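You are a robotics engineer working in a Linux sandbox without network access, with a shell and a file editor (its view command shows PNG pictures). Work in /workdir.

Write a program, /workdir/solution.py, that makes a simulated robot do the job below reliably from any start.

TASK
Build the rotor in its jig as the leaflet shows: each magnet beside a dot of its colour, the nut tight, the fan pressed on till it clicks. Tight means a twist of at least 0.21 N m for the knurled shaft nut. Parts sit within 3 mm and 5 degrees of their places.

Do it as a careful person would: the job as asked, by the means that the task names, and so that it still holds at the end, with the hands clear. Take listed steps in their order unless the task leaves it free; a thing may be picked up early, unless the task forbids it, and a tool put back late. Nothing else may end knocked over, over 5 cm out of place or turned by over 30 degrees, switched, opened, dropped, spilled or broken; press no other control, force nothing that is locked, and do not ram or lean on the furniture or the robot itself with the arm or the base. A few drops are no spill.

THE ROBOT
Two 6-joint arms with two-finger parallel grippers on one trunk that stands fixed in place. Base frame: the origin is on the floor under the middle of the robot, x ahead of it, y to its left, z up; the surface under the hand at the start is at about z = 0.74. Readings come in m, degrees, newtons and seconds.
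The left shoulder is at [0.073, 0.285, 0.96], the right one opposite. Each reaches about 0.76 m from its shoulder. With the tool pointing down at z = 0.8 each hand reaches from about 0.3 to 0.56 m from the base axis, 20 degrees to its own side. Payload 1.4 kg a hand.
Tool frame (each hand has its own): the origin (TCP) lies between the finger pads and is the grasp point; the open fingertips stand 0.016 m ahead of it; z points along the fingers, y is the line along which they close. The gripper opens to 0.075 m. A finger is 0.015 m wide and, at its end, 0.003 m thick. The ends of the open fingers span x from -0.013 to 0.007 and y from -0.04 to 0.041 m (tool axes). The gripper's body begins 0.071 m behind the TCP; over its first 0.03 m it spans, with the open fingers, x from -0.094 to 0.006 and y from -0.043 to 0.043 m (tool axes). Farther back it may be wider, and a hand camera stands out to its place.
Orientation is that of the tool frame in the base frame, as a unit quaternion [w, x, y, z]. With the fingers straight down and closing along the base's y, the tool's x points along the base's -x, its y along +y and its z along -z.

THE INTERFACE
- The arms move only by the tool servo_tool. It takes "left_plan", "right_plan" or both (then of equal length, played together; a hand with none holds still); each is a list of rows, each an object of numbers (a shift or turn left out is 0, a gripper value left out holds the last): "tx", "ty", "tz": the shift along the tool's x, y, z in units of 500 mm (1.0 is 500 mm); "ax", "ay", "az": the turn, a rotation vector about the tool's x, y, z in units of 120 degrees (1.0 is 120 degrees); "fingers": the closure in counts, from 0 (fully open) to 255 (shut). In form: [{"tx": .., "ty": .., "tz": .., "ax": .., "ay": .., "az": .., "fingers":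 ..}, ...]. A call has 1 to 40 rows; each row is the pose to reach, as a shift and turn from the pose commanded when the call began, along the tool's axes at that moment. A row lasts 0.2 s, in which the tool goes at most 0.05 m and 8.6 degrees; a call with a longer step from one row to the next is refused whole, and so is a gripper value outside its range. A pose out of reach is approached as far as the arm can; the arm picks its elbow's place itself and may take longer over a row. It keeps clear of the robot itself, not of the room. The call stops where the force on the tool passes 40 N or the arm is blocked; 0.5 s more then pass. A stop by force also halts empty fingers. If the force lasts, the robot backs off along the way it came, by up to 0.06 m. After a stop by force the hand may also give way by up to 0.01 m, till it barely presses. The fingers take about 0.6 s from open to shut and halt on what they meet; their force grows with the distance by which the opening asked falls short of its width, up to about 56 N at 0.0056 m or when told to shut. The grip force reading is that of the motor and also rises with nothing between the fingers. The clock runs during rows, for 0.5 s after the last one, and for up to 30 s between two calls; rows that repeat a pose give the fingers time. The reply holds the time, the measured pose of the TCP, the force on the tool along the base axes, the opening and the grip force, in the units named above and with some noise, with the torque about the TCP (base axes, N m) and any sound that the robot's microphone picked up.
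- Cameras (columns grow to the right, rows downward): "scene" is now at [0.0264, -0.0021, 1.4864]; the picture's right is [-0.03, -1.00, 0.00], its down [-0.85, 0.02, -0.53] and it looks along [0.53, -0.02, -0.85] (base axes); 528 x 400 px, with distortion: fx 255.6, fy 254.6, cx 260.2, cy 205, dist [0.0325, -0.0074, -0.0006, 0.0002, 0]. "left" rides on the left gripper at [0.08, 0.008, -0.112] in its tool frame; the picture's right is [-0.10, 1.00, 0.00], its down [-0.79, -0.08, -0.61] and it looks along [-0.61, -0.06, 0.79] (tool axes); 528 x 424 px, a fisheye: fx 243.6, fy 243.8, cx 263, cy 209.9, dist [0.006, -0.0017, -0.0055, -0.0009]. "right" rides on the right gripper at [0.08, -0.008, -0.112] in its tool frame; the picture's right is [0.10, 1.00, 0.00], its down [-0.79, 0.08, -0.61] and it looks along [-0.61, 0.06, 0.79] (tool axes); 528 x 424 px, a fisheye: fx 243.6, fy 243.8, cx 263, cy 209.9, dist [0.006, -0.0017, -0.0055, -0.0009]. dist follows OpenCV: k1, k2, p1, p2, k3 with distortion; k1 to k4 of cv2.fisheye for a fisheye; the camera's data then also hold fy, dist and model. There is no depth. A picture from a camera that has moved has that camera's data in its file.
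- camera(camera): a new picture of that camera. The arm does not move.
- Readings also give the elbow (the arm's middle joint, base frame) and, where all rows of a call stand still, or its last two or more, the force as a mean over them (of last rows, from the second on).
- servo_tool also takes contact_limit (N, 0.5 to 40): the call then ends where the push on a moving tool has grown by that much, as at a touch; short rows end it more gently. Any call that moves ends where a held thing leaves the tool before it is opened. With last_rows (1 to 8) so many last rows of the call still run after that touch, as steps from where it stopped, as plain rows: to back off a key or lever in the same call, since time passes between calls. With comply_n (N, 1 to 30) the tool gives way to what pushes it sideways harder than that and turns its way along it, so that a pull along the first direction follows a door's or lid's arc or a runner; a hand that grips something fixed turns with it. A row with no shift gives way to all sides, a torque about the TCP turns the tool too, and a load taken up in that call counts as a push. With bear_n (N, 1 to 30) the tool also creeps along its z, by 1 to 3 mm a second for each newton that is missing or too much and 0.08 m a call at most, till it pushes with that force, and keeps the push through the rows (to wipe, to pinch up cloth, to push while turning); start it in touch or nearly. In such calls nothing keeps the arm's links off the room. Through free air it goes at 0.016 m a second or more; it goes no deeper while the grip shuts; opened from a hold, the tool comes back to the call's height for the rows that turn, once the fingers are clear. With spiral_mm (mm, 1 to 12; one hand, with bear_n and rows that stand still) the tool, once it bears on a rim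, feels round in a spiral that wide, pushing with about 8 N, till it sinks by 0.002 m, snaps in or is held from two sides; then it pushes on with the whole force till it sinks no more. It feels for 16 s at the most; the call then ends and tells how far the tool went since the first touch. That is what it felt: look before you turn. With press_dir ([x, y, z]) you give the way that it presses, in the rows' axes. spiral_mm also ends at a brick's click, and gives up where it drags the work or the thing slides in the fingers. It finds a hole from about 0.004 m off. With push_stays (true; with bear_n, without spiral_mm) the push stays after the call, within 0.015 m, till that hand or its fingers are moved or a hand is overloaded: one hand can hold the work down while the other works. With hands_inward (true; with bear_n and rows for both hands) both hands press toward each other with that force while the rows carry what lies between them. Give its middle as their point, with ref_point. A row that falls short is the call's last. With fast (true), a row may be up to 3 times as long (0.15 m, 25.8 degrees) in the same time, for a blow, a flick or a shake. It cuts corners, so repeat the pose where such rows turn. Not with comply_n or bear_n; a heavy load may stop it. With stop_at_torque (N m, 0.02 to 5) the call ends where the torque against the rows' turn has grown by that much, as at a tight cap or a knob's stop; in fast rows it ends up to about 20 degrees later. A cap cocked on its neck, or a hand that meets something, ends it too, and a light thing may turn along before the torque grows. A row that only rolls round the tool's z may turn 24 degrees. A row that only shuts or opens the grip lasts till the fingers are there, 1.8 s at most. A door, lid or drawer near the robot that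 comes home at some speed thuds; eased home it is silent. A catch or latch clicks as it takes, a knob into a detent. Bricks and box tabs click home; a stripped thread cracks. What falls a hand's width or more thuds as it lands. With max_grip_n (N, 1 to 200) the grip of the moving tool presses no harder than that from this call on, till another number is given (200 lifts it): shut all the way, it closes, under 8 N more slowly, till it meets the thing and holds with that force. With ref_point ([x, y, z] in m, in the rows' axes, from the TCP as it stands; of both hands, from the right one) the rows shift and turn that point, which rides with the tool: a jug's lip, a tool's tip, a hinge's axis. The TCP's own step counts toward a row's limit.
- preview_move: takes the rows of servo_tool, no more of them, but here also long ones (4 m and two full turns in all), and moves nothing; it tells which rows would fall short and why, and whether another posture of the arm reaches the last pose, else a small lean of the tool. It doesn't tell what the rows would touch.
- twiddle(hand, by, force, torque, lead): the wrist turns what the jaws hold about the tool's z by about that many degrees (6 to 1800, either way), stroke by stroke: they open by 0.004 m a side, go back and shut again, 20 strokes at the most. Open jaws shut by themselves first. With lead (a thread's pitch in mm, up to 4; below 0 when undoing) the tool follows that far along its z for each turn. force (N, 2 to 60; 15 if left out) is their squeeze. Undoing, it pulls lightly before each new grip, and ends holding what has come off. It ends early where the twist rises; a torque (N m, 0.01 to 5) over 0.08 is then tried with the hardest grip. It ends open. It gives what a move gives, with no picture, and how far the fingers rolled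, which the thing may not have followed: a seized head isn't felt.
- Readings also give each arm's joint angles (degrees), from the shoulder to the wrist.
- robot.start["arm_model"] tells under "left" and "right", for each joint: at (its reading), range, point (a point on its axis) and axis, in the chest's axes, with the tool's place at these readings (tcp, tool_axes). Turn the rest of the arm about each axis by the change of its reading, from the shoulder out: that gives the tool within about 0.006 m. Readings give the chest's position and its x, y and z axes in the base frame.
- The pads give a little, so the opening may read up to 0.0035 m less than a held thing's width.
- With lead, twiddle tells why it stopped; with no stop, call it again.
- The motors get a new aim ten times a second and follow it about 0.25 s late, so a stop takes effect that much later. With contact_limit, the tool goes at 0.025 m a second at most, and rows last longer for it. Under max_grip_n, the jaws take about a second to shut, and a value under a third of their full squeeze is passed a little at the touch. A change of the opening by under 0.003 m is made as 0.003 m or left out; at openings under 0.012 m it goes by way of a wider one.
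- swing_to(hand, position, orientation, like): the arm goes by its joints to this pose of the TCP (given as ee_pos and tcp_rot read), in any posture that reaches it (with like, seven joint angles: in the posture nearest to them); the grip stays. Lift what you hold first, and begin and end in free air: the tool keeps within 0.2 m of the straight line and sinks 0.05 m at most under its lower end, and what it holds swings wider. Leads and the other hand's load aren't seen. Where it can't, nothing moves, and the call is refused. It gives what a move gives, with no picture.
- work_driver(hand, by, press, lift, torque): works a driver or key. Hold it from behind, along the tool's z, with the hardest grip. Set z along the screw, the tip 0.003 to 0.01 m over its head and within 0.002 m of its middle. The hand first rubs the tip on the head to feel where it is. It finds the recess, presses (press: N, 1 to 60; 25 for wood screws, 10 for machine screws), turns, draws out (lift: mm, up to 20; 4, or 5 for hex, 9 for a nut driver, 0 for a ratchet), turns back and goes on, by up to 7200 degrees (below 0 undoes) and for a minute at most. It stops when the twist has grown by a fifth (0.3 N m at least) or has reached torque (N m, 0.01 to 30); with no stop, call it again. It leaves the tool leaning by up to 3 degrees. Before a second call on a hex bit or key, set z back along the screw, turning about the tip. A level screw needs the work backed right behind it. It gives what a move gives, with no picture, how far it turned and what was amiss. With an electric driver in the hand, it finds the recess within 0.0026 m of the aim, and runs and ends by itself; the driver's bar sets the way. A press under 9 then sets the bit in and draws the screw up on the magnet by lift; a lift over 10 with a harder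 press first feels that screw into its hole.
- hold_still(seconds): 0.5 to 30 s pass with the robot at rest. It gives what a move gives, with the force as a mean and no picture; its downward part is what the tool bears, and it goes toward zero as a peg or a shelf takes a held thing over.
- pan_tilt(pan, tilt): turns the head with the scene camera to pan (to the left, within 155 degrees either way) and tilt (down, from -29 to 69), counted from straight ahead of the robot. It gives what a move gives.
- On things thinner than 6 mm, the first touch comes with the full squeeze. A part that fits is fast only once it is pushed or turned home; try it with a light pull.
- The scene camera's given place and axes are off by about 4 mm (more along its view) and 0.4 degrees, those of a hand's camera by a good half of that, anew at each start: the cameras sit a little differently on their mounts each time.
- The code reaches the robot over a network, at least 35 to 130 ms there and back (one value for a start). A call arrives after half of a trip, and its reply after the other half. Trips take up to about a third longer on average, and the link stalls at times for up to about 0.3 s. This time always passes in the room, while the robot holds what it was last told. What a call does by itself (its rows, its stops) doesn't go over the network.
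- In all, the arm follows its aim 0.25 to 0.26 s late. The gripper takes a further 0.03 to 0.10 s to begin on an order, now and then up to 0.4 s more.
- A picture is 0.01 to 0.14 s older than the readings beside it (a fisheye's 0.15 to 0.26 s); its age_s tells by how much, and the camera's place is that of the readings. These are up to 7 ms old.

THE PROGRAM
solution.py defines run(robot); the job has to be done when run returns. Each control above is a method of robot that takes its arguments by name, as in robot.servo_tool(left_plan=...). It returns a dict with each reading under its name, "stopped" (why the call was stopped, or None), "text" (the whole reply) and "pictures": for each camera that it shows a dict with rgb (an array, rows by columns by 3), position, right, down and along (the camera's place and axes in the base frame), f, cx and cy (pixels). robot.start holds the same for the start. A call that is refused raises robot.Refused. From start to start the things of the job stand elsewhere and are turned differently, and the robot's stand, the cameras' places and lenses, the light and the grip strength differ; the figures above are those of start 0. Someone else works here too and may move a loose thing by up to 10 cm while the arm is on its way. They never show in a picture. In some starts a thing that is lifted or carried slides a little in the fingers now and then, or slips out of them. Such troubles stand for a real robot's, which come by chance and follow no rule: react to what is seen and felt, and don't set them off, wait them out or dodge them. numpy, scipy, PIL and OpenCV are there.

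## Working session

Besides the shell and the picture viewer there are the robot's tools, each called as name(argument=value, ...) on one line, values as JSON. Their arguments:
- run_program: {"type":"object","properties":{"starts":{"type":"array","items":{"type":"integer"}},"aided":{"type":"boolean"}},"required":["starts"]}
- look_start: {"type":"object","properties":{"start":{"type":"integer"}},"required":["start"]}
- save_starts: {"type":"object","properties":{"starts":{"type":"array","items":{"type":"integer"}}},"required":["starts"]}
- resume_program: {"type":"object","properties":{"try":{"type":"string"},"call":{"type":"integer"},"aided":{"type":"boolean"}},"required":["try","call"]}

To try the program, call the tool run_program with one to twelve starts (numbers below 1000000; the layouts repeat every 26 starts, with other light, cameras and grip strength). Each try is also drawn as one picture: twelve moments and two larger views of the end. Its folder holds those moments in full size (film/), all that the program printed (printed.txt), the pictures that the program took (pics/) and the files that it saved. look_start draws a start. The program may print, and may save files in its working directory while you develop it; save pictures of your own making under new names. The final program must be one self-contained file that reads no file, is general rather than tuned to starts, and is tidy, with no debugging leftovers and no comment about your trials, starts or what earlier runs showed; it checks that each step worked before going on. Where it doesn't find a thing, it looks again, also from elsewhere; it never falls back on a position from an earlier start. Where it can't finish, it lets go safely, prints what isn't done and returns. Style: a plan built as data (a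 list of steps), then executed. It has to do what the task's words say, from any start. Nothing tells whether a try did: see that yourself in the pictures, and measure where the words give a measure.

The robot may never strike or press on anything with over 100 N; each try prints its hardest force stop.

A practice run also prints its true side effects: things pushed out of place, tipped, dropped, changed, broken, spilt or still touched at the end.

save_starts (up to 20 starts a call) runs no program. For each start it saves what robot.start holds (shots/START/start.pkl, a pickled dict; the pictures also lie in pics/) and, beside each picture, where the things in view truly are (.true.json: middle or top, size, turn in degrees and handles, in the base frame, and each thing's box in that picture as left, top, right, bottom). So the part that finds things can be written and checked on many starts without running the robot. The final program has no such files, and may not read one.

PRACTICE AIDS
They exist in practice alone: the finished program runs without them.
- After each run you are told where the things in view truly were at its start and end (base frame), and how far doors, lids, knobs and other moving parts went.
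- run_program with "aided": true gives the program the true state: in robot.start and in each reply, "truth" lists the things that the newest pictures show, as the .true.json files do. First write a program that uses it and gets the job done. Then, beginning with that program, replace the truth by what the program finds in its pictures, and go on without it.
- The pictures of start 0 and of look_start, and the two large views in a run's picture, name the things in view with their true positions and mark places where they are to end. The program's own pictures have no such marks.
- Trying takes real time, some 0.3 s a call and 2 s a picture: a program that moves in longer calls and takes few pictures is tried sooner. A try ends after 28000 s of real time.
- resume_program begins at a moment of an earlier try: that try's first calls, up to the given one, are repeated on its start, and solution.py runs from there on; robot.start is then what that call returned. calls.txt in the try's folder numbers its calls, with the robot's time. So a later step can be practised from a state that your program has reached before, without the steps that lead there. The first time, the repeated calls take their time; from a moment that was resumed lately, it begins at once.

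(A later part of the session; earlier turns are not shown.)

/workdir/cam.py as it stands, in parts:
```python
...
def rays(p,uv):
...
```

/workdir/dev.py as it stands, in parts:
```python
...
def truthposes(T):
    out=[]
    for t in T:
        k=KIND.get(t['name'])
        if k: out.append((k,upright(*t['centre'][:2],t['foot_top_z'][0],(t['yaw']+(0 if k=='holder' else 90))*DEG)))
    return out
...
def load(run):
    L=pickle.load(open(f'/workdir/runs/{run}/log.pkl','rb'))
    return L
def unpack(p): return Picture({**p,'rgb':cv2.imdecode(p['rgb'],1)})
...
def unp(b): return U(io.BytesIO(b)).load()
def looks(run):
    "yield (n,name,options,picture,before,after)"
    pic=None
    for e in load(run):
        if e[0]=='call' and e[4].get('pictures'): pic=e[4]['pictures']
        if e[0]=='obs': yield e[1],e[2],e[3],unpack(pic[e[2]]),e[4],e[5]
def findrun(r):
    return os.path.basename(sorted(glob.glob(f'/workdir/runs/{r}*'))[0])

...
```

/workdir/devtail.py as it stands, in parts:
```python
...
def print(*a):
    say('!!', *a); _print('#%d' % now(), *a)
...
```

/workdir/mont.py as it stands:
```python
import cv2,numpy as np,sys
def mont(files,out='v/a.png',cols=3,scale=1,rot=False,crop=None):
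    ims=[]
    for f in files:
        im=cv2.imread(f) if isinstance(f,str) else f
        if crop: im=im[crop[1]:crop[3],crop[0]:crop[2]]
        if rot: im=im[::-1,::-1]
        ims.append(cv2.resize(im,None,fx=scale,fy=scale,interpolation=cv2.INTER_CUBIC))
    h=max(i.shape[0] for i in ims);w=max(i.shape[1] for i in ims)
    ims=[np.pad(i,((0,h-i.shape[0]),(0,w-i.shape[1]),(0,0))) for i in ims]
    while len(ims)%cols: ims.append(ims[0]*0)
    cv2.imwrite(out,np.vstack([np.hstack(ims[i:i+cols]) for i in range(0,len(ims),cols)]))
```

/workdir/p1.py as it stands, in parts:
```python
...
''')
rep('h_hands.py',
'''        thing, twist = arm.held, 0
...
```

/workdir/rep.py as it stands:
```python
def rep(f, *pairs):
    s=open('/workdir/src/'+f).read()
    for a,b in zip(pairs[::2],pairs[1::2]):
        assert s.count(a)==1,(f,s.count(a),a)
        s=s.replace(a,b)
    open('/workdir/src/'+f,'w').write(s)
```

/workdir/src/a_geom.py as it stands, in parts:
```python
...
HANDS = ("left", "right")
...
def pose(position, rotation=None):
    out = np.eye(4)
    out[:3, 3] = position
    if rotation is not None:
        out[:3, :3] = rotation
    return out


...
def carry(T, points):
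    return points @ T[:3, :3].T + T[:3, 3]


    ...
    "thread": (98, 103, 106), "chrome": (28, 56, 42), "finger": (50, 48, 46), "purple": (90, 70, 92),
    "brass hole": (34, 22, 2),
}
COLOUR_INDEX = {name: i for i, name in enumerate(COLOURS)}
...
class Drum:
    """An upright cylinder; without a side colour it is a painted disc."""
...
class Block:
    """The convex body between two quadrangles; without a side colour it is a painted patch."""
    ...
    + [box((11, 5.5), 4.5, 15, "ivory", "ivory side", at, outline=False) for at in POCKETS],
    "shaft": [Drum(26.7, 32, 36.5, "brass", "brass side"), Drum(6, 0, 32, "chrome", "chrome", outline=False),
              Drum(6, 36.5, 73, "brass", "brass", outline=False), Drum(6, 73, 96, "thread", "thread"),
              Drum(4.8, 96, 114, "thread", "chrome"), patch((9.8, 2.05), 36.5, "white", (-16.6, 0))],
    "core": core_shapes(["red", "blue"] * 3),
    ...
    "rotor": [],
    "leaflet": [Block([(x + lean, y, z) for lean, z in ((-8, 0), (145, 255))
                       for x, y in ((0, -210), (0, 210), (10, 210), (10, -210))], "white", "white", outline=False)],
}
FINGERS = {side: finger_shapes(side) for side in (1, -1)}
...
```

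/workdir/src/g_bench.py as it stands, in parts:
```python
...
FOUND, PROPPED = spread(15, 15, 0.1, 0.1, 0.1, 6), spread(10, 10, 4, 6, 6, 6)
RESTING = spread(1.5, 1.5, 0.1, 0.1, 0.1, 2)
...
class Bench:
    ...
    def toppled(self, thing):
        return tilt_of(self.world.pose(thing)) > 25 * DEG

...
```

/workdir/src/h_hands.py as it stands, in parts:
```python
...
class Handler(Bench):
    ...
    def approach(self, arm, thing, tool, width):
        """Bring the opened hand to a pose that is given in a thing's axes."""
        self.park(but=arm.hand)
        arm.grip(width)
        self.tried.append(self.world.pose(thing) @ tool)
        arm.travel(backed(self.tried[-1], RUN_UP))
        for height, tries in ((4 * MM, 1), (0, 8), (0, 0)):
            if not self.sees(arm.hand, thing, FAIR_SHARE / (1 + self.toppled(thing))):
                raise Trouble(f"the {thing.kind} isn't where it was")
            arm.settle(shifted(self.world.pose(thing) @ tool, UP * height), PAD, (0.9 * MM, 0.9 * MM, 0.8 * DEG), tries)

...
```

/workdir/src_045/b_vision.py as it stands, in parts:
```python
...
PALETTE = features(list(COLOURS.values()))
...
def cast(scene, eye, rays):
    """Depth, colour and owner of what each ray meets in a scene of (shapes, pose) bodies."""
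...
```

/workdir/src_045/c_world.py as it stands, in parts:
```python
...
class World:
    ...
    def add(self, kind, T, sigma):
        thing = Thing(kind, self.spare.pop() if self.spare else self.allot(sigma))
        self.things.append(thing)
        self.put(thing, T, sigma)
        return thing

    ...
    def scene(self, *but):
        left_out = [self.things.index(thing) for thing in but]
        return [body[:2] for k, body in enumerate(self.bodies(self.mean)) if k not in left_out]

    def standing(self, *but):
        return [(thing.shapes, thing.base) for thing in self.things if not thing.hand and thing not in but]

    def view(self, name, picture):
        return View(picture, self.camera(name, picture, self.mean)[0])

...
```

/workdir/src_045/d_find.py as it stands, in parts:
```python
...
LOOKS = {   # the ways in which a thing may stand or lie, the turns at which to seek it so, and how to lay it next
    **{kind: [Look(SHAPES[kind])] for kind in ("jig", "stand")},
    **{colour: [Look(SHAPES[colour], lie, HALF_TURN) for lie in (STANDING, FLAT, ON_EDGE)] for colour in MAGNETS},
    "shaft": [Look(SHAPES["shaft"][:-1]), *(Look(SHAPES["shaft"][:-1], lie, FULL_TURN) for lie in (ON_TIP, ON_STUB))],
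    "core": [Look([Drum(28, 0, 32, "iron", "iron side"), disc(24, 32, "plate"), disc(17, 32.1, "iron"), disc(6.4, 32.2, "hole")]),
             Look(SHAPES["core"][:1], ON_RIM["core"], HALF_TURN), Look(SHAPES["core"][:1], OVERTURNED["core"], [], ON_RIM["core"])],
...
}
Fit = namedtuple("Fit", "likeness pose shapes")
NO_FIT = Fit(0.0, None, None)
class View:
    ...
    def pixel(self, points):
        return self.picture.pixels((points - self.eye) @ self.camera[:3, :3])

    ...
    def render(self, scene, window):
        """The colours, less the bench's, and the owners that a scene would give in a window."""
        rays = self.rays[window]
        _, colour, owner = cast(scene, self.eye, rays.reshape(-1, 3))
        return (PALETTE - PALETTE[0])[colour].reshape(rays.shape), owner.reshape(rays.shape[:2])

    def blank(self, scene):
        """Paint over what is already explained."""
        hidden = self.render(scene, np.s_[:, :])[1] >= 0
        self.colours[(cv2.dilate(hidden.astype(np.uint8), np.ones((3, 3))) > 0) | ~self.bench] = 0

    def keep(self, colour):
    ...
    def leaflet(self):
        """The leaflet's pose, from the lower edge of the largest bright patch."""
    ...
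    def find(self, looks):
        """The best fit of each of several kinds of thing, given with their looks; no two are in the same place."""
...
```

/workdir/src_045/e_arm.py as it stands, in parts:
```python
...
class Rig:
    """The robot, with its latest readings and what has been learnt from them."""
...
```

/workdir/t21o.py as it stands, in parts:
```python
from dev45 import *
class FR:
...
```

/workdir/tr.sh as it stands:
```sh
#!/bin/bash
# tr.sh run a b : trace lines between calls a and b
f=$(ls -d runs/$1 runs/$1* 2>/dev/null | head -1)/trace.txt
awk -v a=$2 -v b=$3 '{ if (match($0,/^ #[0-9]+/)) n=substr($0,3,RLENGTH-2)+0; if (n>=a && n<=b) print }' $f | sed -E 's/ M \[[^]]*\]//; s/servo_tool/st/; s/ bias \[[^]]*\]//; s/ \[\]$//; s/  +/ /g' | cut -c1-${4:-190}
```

View /workdir/v/b.png

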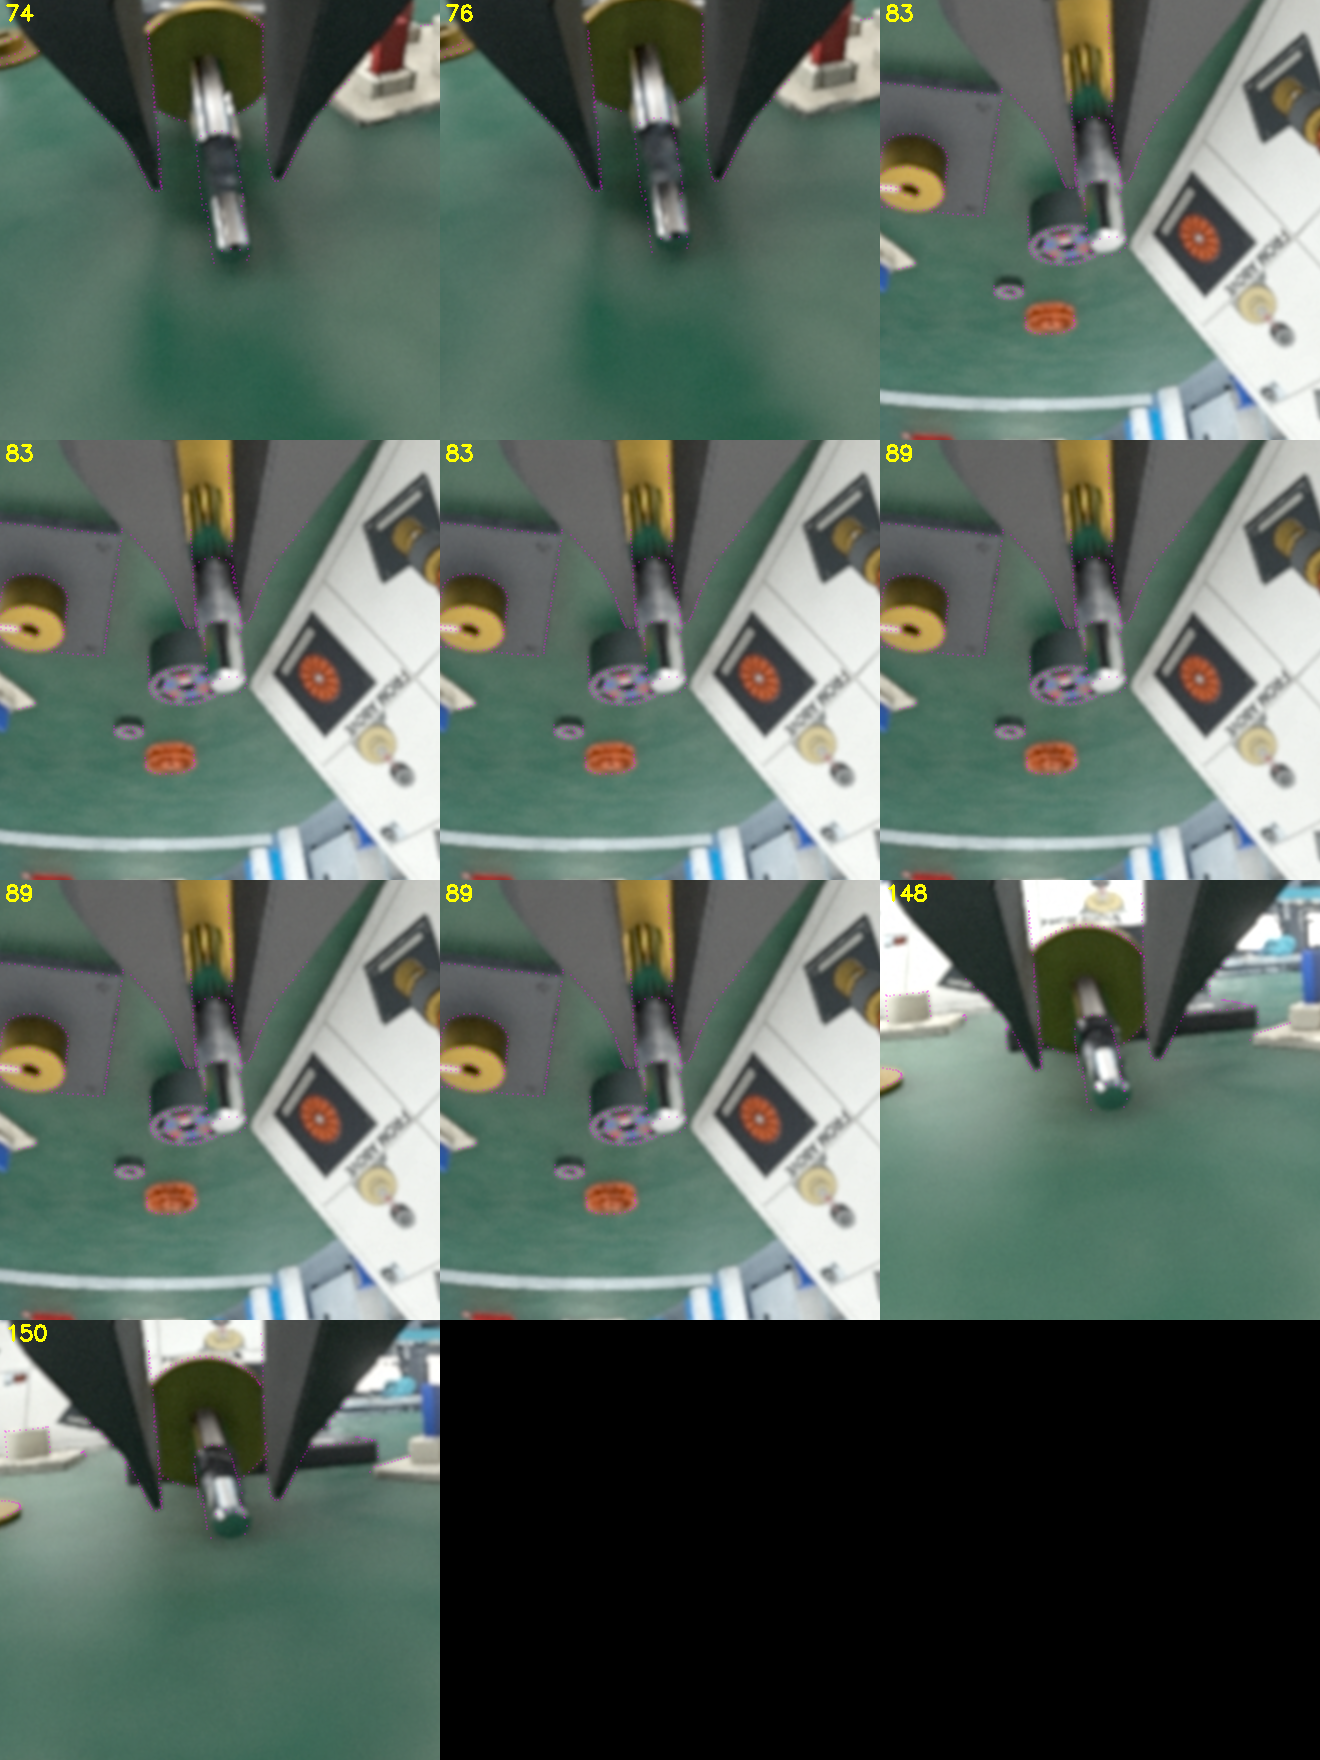

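View /workdir/v/a.png

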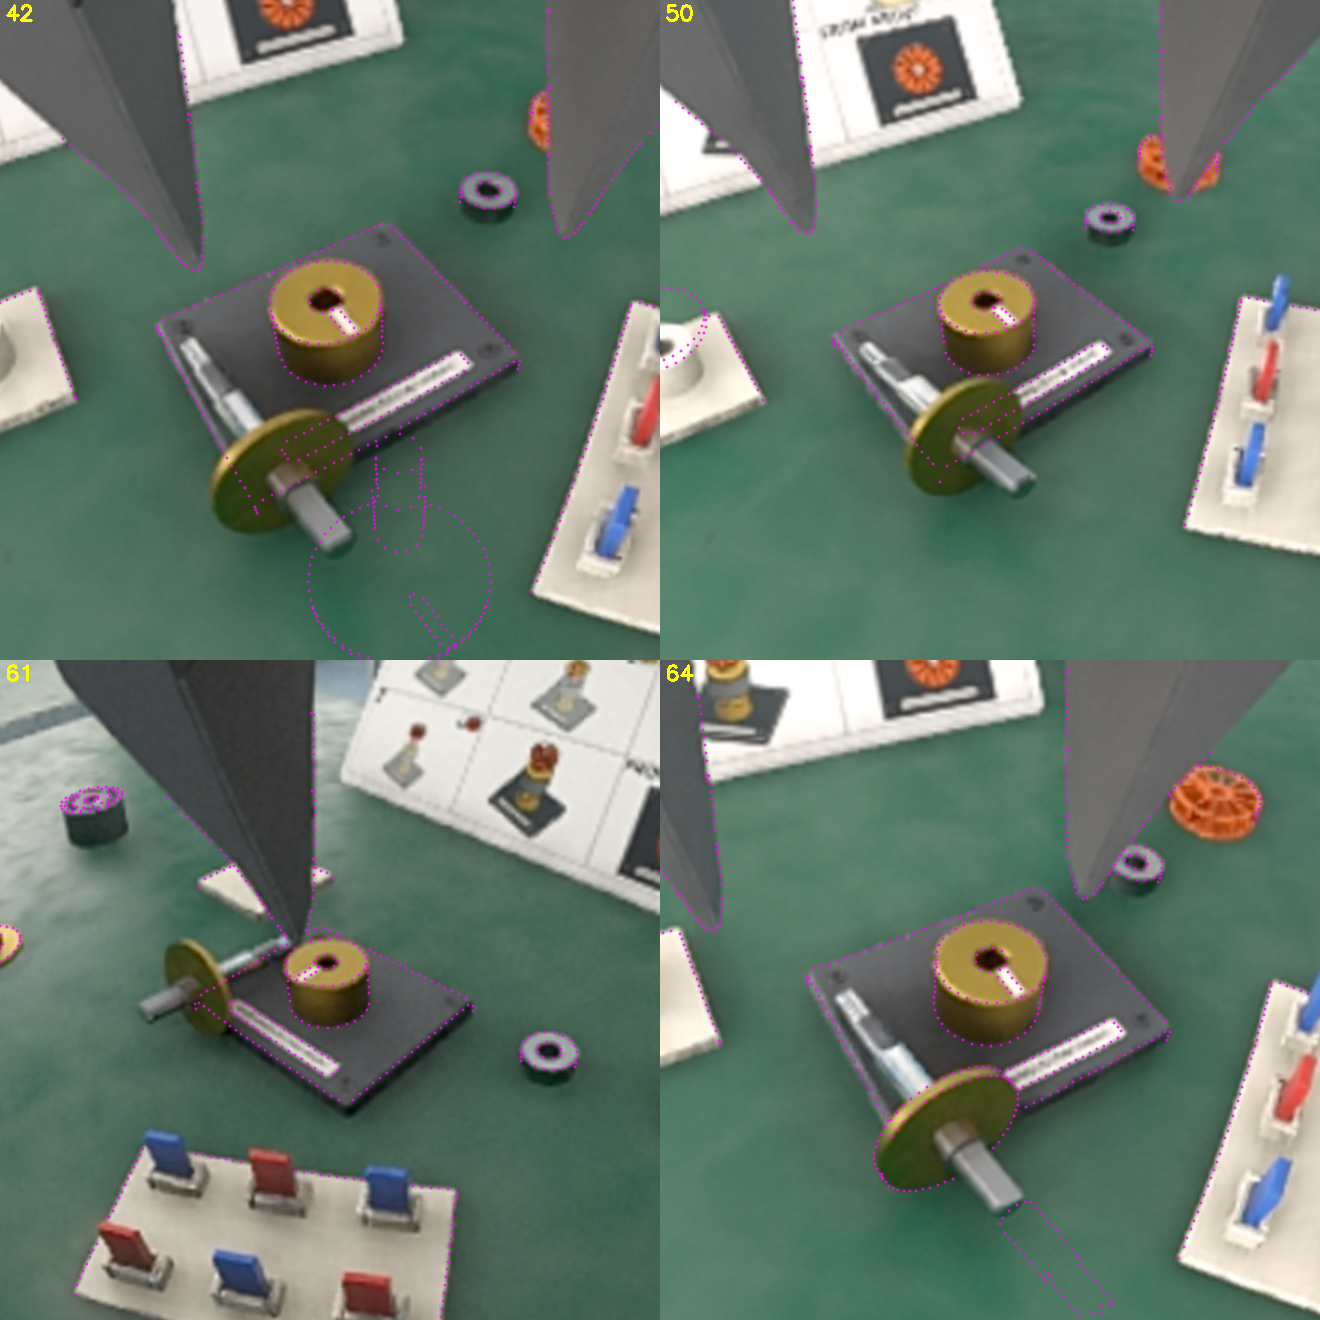

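```bash
cd /workdir; ./tr.sh 047_start2 265 352 200 | grep -E "^(spot| #[0-9]+ look)" | cut -c1-80 | head -24; cat > t61.py <<'EOF'
# show blanked view: t61 run kind n,n
from dev import *
run,kind,ns=findrun(sys.argv[1]),sys.argv[2],[int(a) for a in sys.argv[3].split(',')]
ims=[];seen=set()
for n,name,k,pic,b,a in looks(run):
    if n not in ns or n in seen: continue
    seen.add(n);w=unp(a);v=w.view(name,pic);t=[t for t in w.things if t.kind==kind][-1]
    v.blank(w.scene(t));fit=v.find({kind:LOOKS[kind]})[kind]
    im=(255*(pic.rgb/255.)**.75).astype(np.uint8)[...,::-1].copy();m=np.abs(v.colours).sum(-1)==0
    im2=im.copy();im2[m]=(255,0,255)
    if fit.likeness:
        u=v.pixel(carry(fit.pose,fit.shapes[0].middle)).astype(int);cv2.circle(im2,tuple(u.tolist()),25,(0,255,255),2);print(n,fit.likeness,fit.pose[:3,3])
    ims+=[np.ascontiguousarray(i[::-1,::-1]) for i in (im,im2)]
mont(ims,'v/a.png',cols=2)
EOF
```

```text
 #265 look l [-0.8 -0.1 -2. ] ho77 ji70 co12 sh9
 #270 look l [ 0.3 0.8 -0.3] ho96 ji74 st98 co74 sh7 ri100 nu94
 #273 look r [-0.1 1.1 0.8] ho96 ji97 fa95 co84 sh54 ri100 nu92
spot shaft True (779.8 -32.5 4.8) tilt -32.4,35.5 yaw -47.5 TRUE (394 -112 -22) 
 #275 look r [0.2 2.2 2. ] ho98 ji93 st88 fa100 co82 sh20 nu93
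 #277 look r [ 1. -1.6 0.5] ho97 ji93 fa100 co87 sh14 ri100 nu94
 #279 look r [-0.6 2.6 0.8] ho100 ji95 st90 fa100 co82 sh17 ri100 nu90
 #282 look l [-0.3 -1.1 0.9] ho90 ji77 st92 co82 sh5 ri100 nu92
spot shaft True (452.4 -118.0 35.9) tilt -55.1,0.5 yaw -0.5 TRUE (394 -112 -22) 
 #286 look r [0.2 0. 0. ] ho96 ji96 fa92 co83 sh58 ri97 nu100
spot shaft True (782.0 -33.2 4.8) tilt -32.4,35.5 yaw -47.6 TRUE (394 -112 -22) 
 #288 look r [-0.2 2. 1.4] ho98 ji93 st93 fa100 co80 sh7 nu93
 #290 look r [ 1. -1.5 0.3] ho97 ji95 fa100 co90 sh13 ri100 nu94
 #292 look r [-0.9 2.7 0.9] ho100 ji92 st90 fa96 co86 sh16 ri100 nu90
 #295 look l [-0.1 -0.2 0.7] ho93 ji85 st100 ri92
spot shaft True (440.9 -90.4 4.8) tilt -25.9,-40.5 yaw 57.4 TRUE (394 -112 -22) 
 #298 look r [-0.3 0.2 0.3] ho98 ji96 fa100 co80 sh10 ri97 nu93
spot shaft True (793.9 -25.6 4.8) tilt -40.5,25.9 yaw -32.6 TRUE (394 -112 -22) 
 #300 look r [-0.1 1.5 0.9] ho98 ji94 st84 fa100 co83 sh22 nu90
 #302 look r [ 0.8 -1.6 -0. ] ho97 ji94 fa100 co87 sh10 ri100 nu94
 #304 look r [-0.9 2.2 0.1] ho100 ji93 st90 fa96 co79 sh15 ri96 nu93
 #307 look l [-0.7 -0.4 0.9] ho97 ji77 st100 co80 nu92
spot shaft True (436.1 -85.8 4.8) tilt -25.9,-40.5 yaw 57.4 TRUE (394 -112 -22) 
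 #310 look r [ 0.1 -0.2 0. ] ho96 ji96 fa100 co82 sh10 ri97 nu86
```

```bash
cd /workdir; python3 t61.py 047_start2 shaft 273,286
```

```text
273 0.4965522587299347 [ 0.78 -0.03  0.74]
286 0.5047503113746643 [ 0.78 -0.03  0.74]
```

View /workdir/v/a.png

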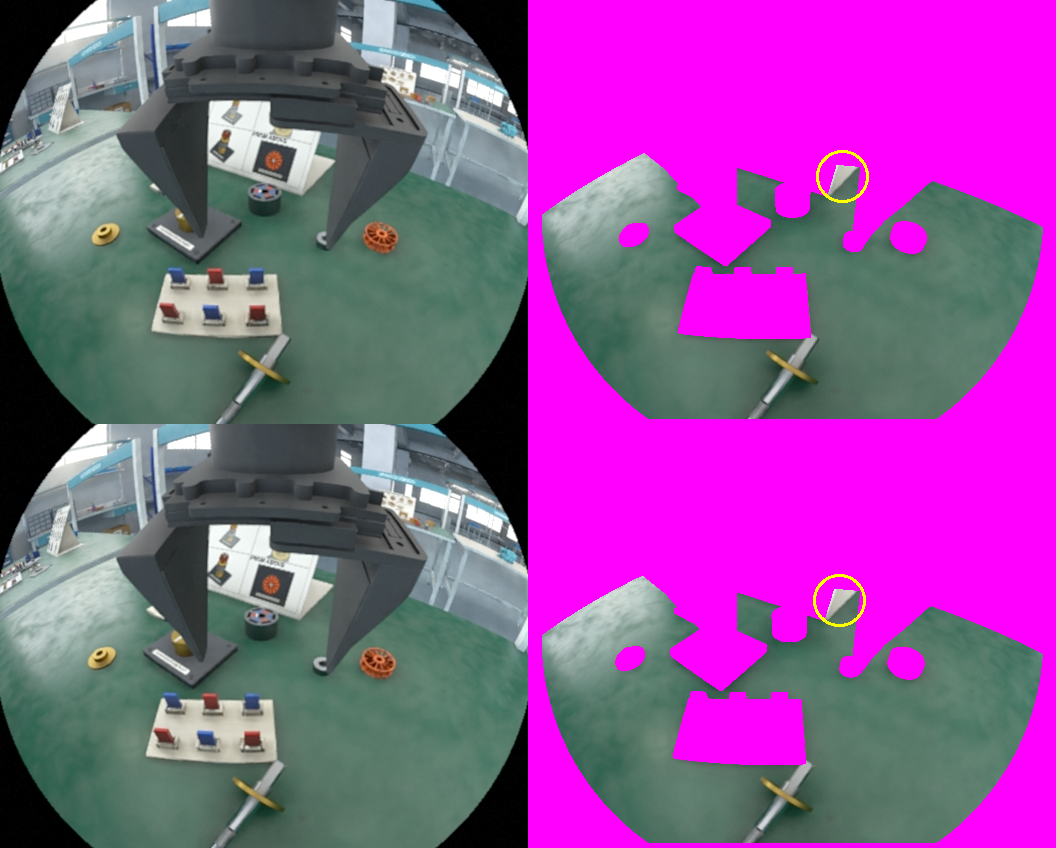

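```bash
cd /workdir; cat > e1.py <<'EOF'
from rep import rep
rep('a_geom.py',
'''Drum(6, 0, 32, "chrome", "chrome", outline=False),
              Drum(6, 36.5, 73, "brass", "brass", outline=False),''','''Drum(6, 0, 32, "steel", "chrome", outline=False),
              Drum(6, 36.5, 73, "steel", "brass", outline=False),''',
'''Drum(4.8, 96, 114, "thread", "chrome")''','''Drum(4.8, 96, 114, "thread", "chrome")''',
'''    "leaflet": [Block([(x + lean, y, z) for lean, z in ((-8, 0), (145, 255))
                       for x, y in ((0, -210), (0, 210), (10, 210), (10, -210))], "white", "white", outline=False)],
''','''    "leaflet": [Block([(x, y, z) for front, z in ((-8, 0), (145, 255))
                       for x, y in ((front, -215), (front, 215), (160, 215), (160, -215))], "white", "white", outline=False)],
''')
rep('d_find.py',
'''        """Paint over what is already explained."""
        hidden = self.render(scene, np.s_[:, :])[1] >= 0
        self.colours[(cv2.dilate(hidden.astype(np.uint8), np.ones((3, 3))) > 0) | ~self.bench] = 0
''','''        """Paint over what a scene explains; whatever lies on the jig's plate or on a holder stays."""
        expected, owner = self.render(scene, np.s_[:, :])
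        hidden = cv2.dilate(np.uint8(owner >= 0), np.ones((3, 3))) > 0
        for name in ("plate", "ivory"):
            flat = np.uint8((expected == PALETTE[COLOUR_INDEX[name]] - PALETTE[0]).all(-1))
            flat = cv2.erode(flat, np.ones((3, 3))) > 0
            if flat.any():
                odd = flat & (np.linalg.norm(self.colours - np.median(self.colours[flat], axis=0), axis=-1) > 0.3)
                hidden &= cv2.morphologyEx(np.uint8(odd), cv2.MORPH_OPEN, np.ones((3, 3))) == 0
        self.colours[hidden | ~self.bench] = 0
''')
EOF
python3 e1.py; sed -i 's/^    v.blank(w.scene(t))/    for o in w.things:\n        if o.kind=="leaflet": o.shapes=SHAPES["leaflet"]\n    v.blank(w.scene(t))/' t61.py; python3 t61.py 047_start2 shaft 273,286; python3 t61.py 047_start6 shaft 42,61,64
```

```text
273 0.6302634477615356 [ 0.45 -0.12  0.78]
286 0.6175845861434937 [ 0.45 -0.12  0.78]
42 0.6052743792533875 [0.58 0.11 0.78]
61 0.6737902164459229 [0.58 0.11 0.78]
64 0.5705345273017883 [0.58 0.11 0.78]
```

View /workdir/v/a.png

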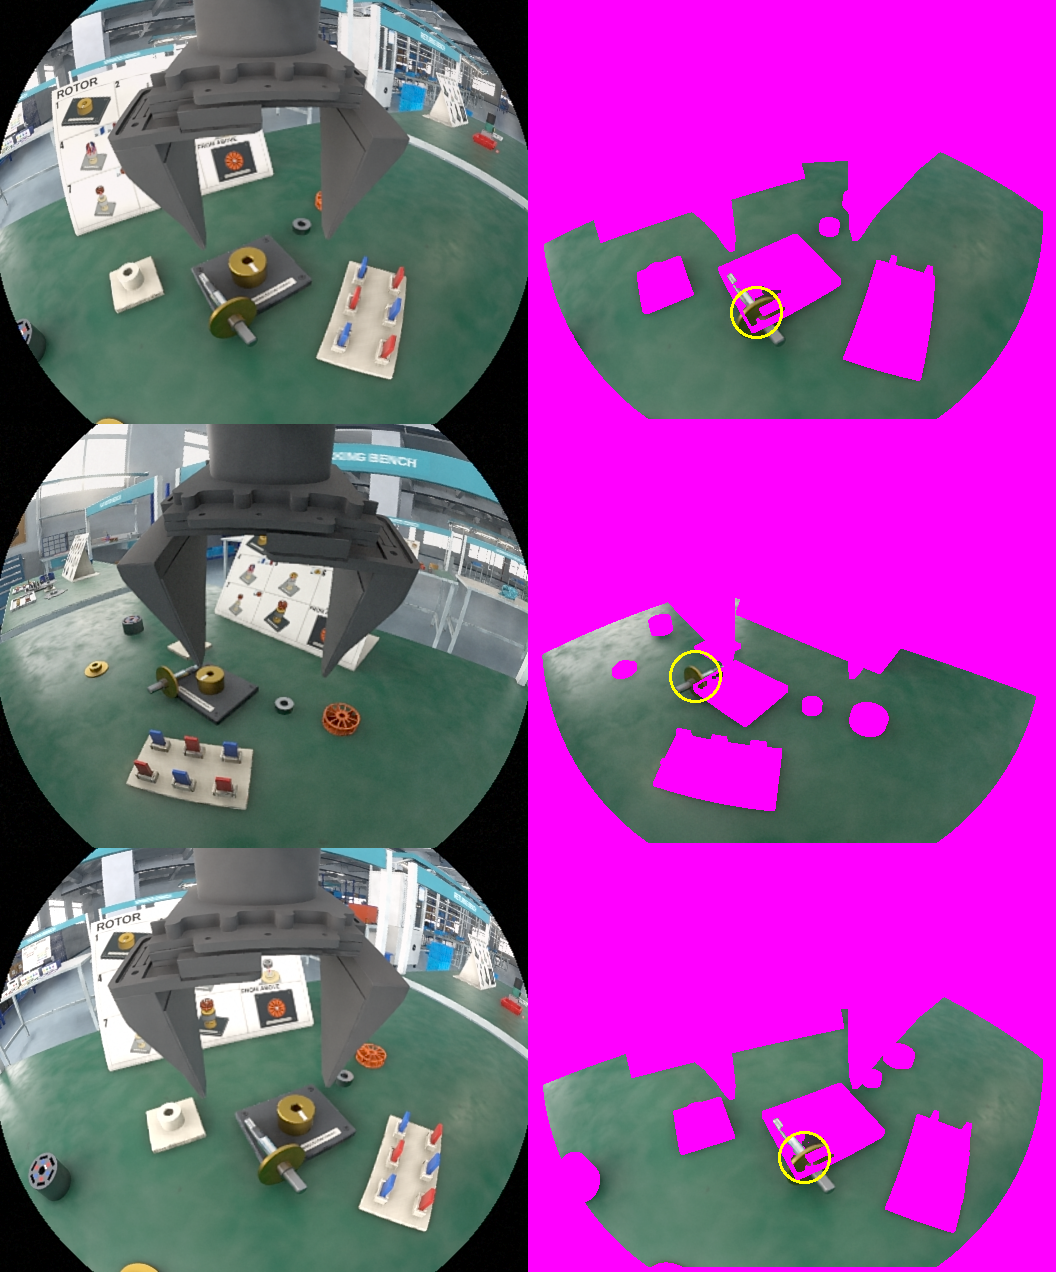

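```bash
cd /workdir; cat > e1.py <<'EOF'
from rep import rep
rep('a_geom.py','''(160, 215), (160, -215))], "white", "white", outline=False)],''','''(160, 215), (160, -215))], "paper", "paper", outline=False)],''',
'''    "brass hole": (34, 22, 2),
''','''    "brass hole": (34, 22, 2), "paper": (215, 210, 200),
''')
rep('d_find.py',
'''        expected, owner = self.render(scene, np.s_[:, :])
        hidden = cv2.dilate(np.uint8(owner >= 0), np.ones((3, 3))) > 0
        for name in ("plate", "ivory"):
            flat = np.uint8((expected == PALETTE[COLOUR_INDEX[name]] - PALETTE[0]).all(-1))
            flat = cv2.erode(flat, np.ones((3, 3))) > 0
            if flat.any():
                odd = flat & (np.linalg.norm(self.colours - np.median(self.colours[flat], axis=0), axis=-1) > 0.3)
                hidden &= cv2.morphologyEx(np.uint8(odd), cv2.MORPH_OPEN, np.ones((3, 3))) == 0
        self.colours[hidden | ~self.bench] = 0
''','''        expected, square = cast(scene, self.eye, self.rays.reshape(-1, 3))[1].reshape(self.bench.shape), np.ones((3, 3))
        covered = cv2.dilate(np.uint8(expected > 0), square)
        odd = covered.copy()
        for name, index in list(COLOUR_INDEX.items())[1:]:
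            there = expected == index
            if there.any():
                unlike = np.linalg.norm(self.colours - np.median(self.colours[there], axis=0), axis=-1) > 0.33
                odd &= (cv2.dilate(np.uint8(there), square) == 0) | unlike & (name in PLAIN)
        self.colours[(covered > cv2.morphologyEx(odd, cv2.MORPH_OPEN, square)) | ~self.bench] = 0
''','''Fit = namedtuple''','''PLAIN = ("plate", "plate side", "white", "ivory", "ivory side")
Fit = namedtuple''')
EOF
python3 e1.py;  python3 t61.py 047_start6 shaft 42,61,64; cp v/a.png v/b.png; grep -E "^spot" -B1 runs/047_start10/trace.txt | grep look | sed -n '2,6p'
```

```text
42 0.7852638959884644 [0.5  0.1  0.78]
61 0.7605502009391785 [0.5  0.09 0.78]
64 0.7550150156021118 [0.5  0.1  0.78]
 #67 look l [-0.3 -0.6  0.5] ho100 ji64 st97 fa100 sh3 nu90
 #75 look l [ 0.7  0.9 -0.6] ji75 st100 fa89 co78 sh4 nu100
 #79 look l [-0.8  0.3  0.5] ho100 ji73 ri94 nu91
 #81 look l [-0.1 -0.8  0.8] ho100 ji70 st97 fa100 sh22 nu87
 #89 look l [-0.6 -0.8 -0.8] ho97 ji72 st100 fa95 sh18 nu92
```

View /workdir/v/b.png

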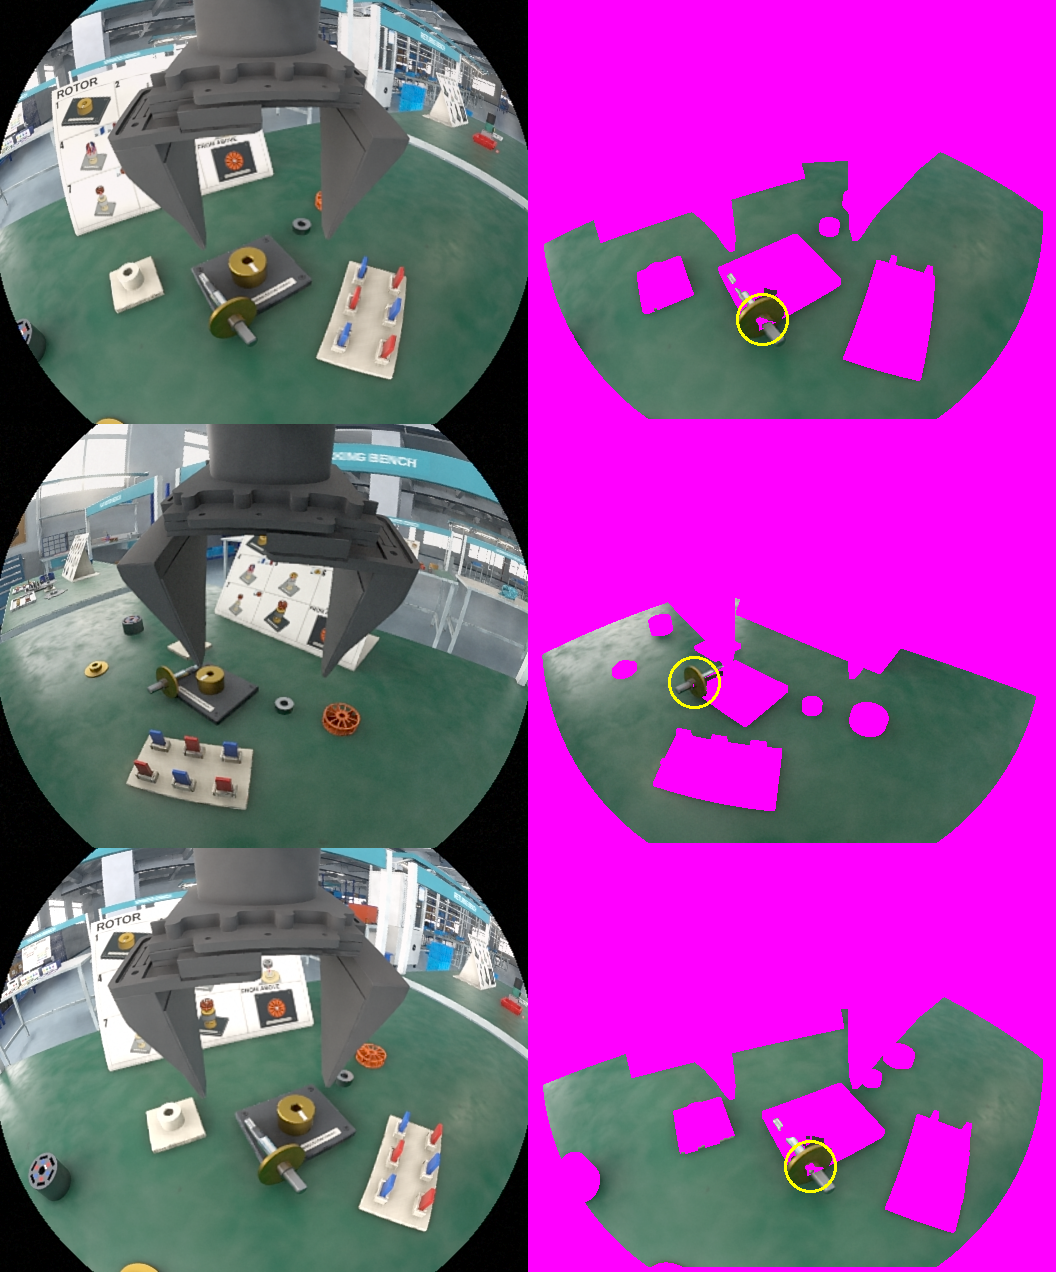

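```bash
cd /workdir; cat > e1.py <<'EOF'
from rep import rep
rep('h_hands.py','FAIR_SHARE / (1 + self.toppled(thing))','FAIR_SHARE / (4 if self.toppled(thing) else 1)')
EOF
python3 e1.py; cat > t62.py <<'EOF'
# replay the survey's finding on logged scene pictures
from dev import *
class FR:
    Refused=Exception
    def __init__(s,st): s.start=st
seen=set()
for r in sorted(glob.glob('runs/04[357]_start*')):
    s=int(r.split('start')[1])
    if s in seen: continue
    seen.add(s);L=load(os.path.basename(r))
    e=next(e for e in L if e[0]=='call' and 'scene' in (e[4].get('pictures') or {}));pic=unpack(e[4]['pictures']['scene'])
    w=Rig(FR(e[4]|{'pictures':None})).world;view=w.view('scene',pic);w.add('leaflet',view.leaflet(),RESTING);out=[];tr=dict(truthposes(e[4]['truth']))
    for kinds in (("holder", "jig", "stand"), ("fan", "core", "shaft", "ring", "nut")):
        view.blank(w.standing())
        for kind, fit in view.find({kind: LOOKS[kind][:1] for kind in kinds}).items():
            t=w.add(kind,fit.pose,FOUND);t.shapes=LOOKS[kind][0].shapes
            out.append('%s %.2f/%.0f'%(kind[:2],fit.likeness,np.linalg.norm(fit.pose[:2,3]-tr[kind][:2,3])*1e3 if kind in tr else -1))
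    print(s,*out,flush=True)
EOF
python3 t62.py; cat > t63.py <<'EOF'
from dev import *
for r in sorted(glob.glob('runs/04[0-3]_start*')):
    try: L=load(os.path.basename(r))
    except Exception: continue
    last={};w=None
    for e in L:
        if e[0]=='obs': w=e[5]
        if e[0]=='call':
            for h in HANDS:
                if 'max_grip_n' in e[3] and h+'_plan' in e[3]: last[h]=np.array(e[4][h+'_ee_pos'])
            if 'left the tool' in e[4]['text']:
                h='left' if 'left_plan' in e[3] else 'right';p=np.array(e[4][h+'_ee_pos']);W=unp(w);j=[t for t in W.things if t.kind=='jig'][0].base[:3,3]
                k=min((t for t in W.things if t.kind not in ('holder','jig','rotor')),key=lambda t:np.linalg.norm(W.pose(t)[:3,3]-last[h])).kind
                print(r[5:],e[1],k,'from pick',((p-last[h])*1e3).round(),'to jig',((j-p)*1e3).round())
EOF
python3 t63.py
```

```text
040_start5 388 core from pick [ 1.  1. 21.] to jig [139. 257. -50.]
040_start5 558 nut from pick [  5.  -1. 120.] to jig [ 134.  167. -140.]
040_start5 986 fan from pick [ 44. 225.  38.] to jig [ 99. -52. -86.]
042_start2 670 ring from pick [  7.  -1. 111.] to jig [  31. -128. -120.]
043_start23 75 core from pick [ 36. -86. 177.] to jig [  10. -177. -204.]
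043_start23 166 core from pick [ 4.  3. 26.] to jig [101.  61. -79.]
043_start23 306 core from pick [ 13. 249.  70.] to jig [ 103. -168. -103.]
043_start23 389 core from pick [-28. -40. 167.] to jig [ 136. -181. -194.]
043_start24 226 blue from pick [ -1.   1. 158.] to jig [ 129.   36. -197.]
043_start24 339 red from pick [  3.  -1. 147.] to jig [ 164.   66. -185.]
043_start24 487 ring from pick [ 24. -93. 157.] to jig [ -47. -248. -171.]
043_start25 467 ring from pick [ 3.  0. 22.] to jig [  20. -282.  -42.]
043_start25 491 ring from pick [  1.  -1. 148.] to jig [  23. -285. -169.]
043_start25 516 ring from pick [-66. -10. 121.] to jig [ 125. -221. -138.]
043_start25 542 ring from pick [-16. -10.  51.] to jig [ 133. -275.  -66.]
043_start25 570 ring from pick [  0.   2. 150.] to jig [ 200. -327. -169.]
043_start26 79 core from pick [  7.   4. 156.] to jig [ 191. -156. -187.]Traceback (most recent call last):
  File "/workdir/t62.py", line 12, in <module>
    w=Rig(FR(e[4]|{'pictures':None})).world;view=w.view('scene',pic);w.add('leaflet',view.leaflet(),RESTING);out=[];tr=dict(truthposes(e[4]['truth']))
      ~~~^^^^^^^^^^^^^^^^^^^^^^^^^^^^
  File "/workdir/src/e_arm.py", line 22, in __init__
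    self.take(robot.start)
    ~~~~~~~~~^^^^^^^^^^^^^
  File "/workdir/src/e_arm.py", line 30, in take
    self.world.note(hand, self.reading(hand))
                          ~~~~~~~~~~~~^^^^^^
  File "/workdir/src/e_arm.py", line 34, in reading
    w, x, y, z = self.state[hand + "_tcp_rot"]
                 ~~~~~~~~~~^^^^^^^^^^^^^^^^^^^
KeyError: 'left_tcp_rot'
```

```bash
cd /workdir; sed -i "s/w=Rig(FR(e\[4\]|{'pictures':None})).world;/w=World();/" t62.py; sed -i "s/tr=dict(truthposes(e\[4\]\['truth'\]))/tr=dict(truthposes(e[4].get('truth') or []))/" t62.py; python3 t62.py
```

```text
1 ho 0.92/8 ji 0.95/-1 st 0.96/-1 fa 0.92/5 co 0.86/6 sh 0.93/8 ri 0.96/11 nu 0.82/7
16 ho 0.94/5 ji 0.95/-1 st 0.97/-1 fa 0.96/9 co 0.87/5 sh 0.95/251 ri 0.92/280 nu 0.71/8
17 ho 0.91/3 ji 0.90/-1 st 0.95/-1 fa 0.94/2 co 0.79/5 sh 0.93/5 ri 0.94/6 nu 0.75/4
20 ho 0.93/-1 ji 0.93/-1 st 0.95/-1 fa 0.95/4 co 0.83/4 sh 0.93/3 ri 0.95/7 nu 0.80/3
21 ho 0.85/-1 ji 0.85/-1 st 0.90/-1 fa 0.88/1 co 0.70/5 sh 0.88/6 ri 0.93/3 nu 0.63/4
22 ho 0.85/-1 ji 0.88/-1 st 0.92/-1 fa 0.92/17 co 0.72/17 sh 0.90/17 ri 0.93/18 nu 0.63/15
23 ho 0.90/-1 ji 0.90/-1 st 0.94/-1 fa 0.92/3 co 0.83/3 sh 0.90/2 ri 0.94/2 nu 0.68/3
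24 ho 0.92/8 ji 0.90/-1 st 0.93/-1 fa 0.94/8 co 0.76/6 sh 0.88/7 ri 0.94/4 nu 0.64/8
25 ho 0.87/-1 ji 0.88/-1 st 0.94/-1 fa 0.92/5 co 0.66/8 sh 0.88/6 ri 0.92/9 nu 0.66/4
26 ho 0.93/2 ji 0.90/-1 st 0.95/-1 fa 0.94/2 co 0.81/1 sh 0.93/4 ri 0.91/4 nu 0.77/2
35 ho 0.89/4 ji 0.92/-1 st 0.94/-1 fa 0.94/3 co 0.74/8 sh 0.91/8 ri 0.93/3 nu 0.61/5
7 ho 0.91/-1 ji 0.91/-1 st 0.93/-1 fa 0.93/10 co 0.77/11 sh 0.92/12 ri 0.94/16 nu 0.56/13
0 ho 0.93/14 ji 0.93/-1 st 0.96/-1 fa 0.95/13 co 0.83/13 sh 0.92/12 ri 0.95/15 nu 0.83/12
10 ho 0.86/-1 ji 0.86/-1 st 0.91/-1 fa 0.90/11 co 0.70/16 sh 0.89/12 ri 0.93/12 nu 0.65/12
13 ho 0.89/-1 ji 0.93/-1 st 0.94/-1 fa 0.93/11 co 0.78/9 sh 0.92/8 ri 0.95/9 nu 0.69/11
18 ho 0.89/-1 ji 0.87/-1 st 0.88/-1 fa 0.91/2 co 0.65/4 sh 0.91/4 ri 0.95/5 nu 0.47/125
19 ho 0.91/-1 ji 0.92/-1 st 0.95/-1 fa 0.92/14 co 0.75/16 sh 0.93/10 ri 0.95/13 nu 0.73/14
2 ho 0.87/-1 ji 0.90/-1 st 0.91/-1 fa 0.92/7 co 0.70/7 sh 0.89/6 ri 0.94/5 nu 0.76/6
3 ho 0.86/-1 ji 0.88/-1 st 0.93/-1 fa 0.92/9 co 0.70/5 sh 0.92/7 ri 0.93/8 nu 0.72/6
4 ho 0.90/-1 ji 0.93/-1 st 0.95/-1 fa 0.93/12 co 0.73/7 sh 0.88/10 ri 0.94/6 nu 0.60/10
6 ho 0.91/-1 ji 0.94/-1 st 0.95/-1 fa 0.95/3 co 0.79/3 sh 0.94/4 ri 0.95/5 nu 0.72/2
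9 ho 0.93/9 ji 0.93/-1 st 0.95/-1 fa 0.94/7 co 0.86/9 sh 0.91/8 ri 0.95/7 nu 0.80/12
```

```bash
cd /workdir; sed 's/from dev import/from dev45 import/; s/04\[357\]_start\*/047_start18/' t62.py > t62o.py; python3 t62o.py; cat >> t62o.py <<'EOF'
print([ (t.kind,t.base[:2,3].round(3)) for t in w.things]); print({k:v[:2,3] for k,v in tr.items()})
im=cv2.resize(pic.rgb.astype(np.uint8)[...,::-1],None,fx=3,fy=3,interpolation=cv2.INTER_CUBIC)
m=cv2.resize(np.uint8(np.abs(view.colours).sum(-1)==0),None,fx=3,fy=3,interpolation=cv2.INTER_NEAREST)>0
im2=im.copy();im2[m]=(255,0,255)
cv2.imwrite('v/a.png',np.vstack([im[300:750,400:1200],im2[300:750,400:1200]]))
EOF
sed -i 's/from dev45 import/from dev import/' t62o.py; python3 t62o.py
```

```text
18 ho 0.89/-1 ji 0.88/-1 st 0.88/-1 fa 0.91/5 co 0.70/4 sh 0.91/4 ri 0.94/4 nu 0.46/128
18 ho 0.89/-1 ji 0.88/-1 st 0.88/-1 fa 0.91/5 co 0.70/4 sh 0.91/4 ri 0.94/4 nu 0.46/128
[('leaflet', array([0.76, 0.07])), ('holder', array([ 0.45, -0.06])), ('jig', array([0.59, 0.1 ])), ('stand', array([0.66, 0.25])), ('fan', array([ 0.61, -0.02])), ('core', array([0.43, 0.18])), ('shaft', array([0.48, 0.07])), ('ring', array([0.33, 0.19])), ('nut', array([0.56, 0.03]))]
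{'shaft': array([0.48, 0.07]), 'core': array([0.43, 0.18]), 'ring': array([0.33, 0.19]), 'red': array([ 0.47, -0.08]), 'blue': array([ 0.45, -0.12]), 'nut': array([0.69, 0.02]), 'fan': array([ 0.61, -0.03])}
```

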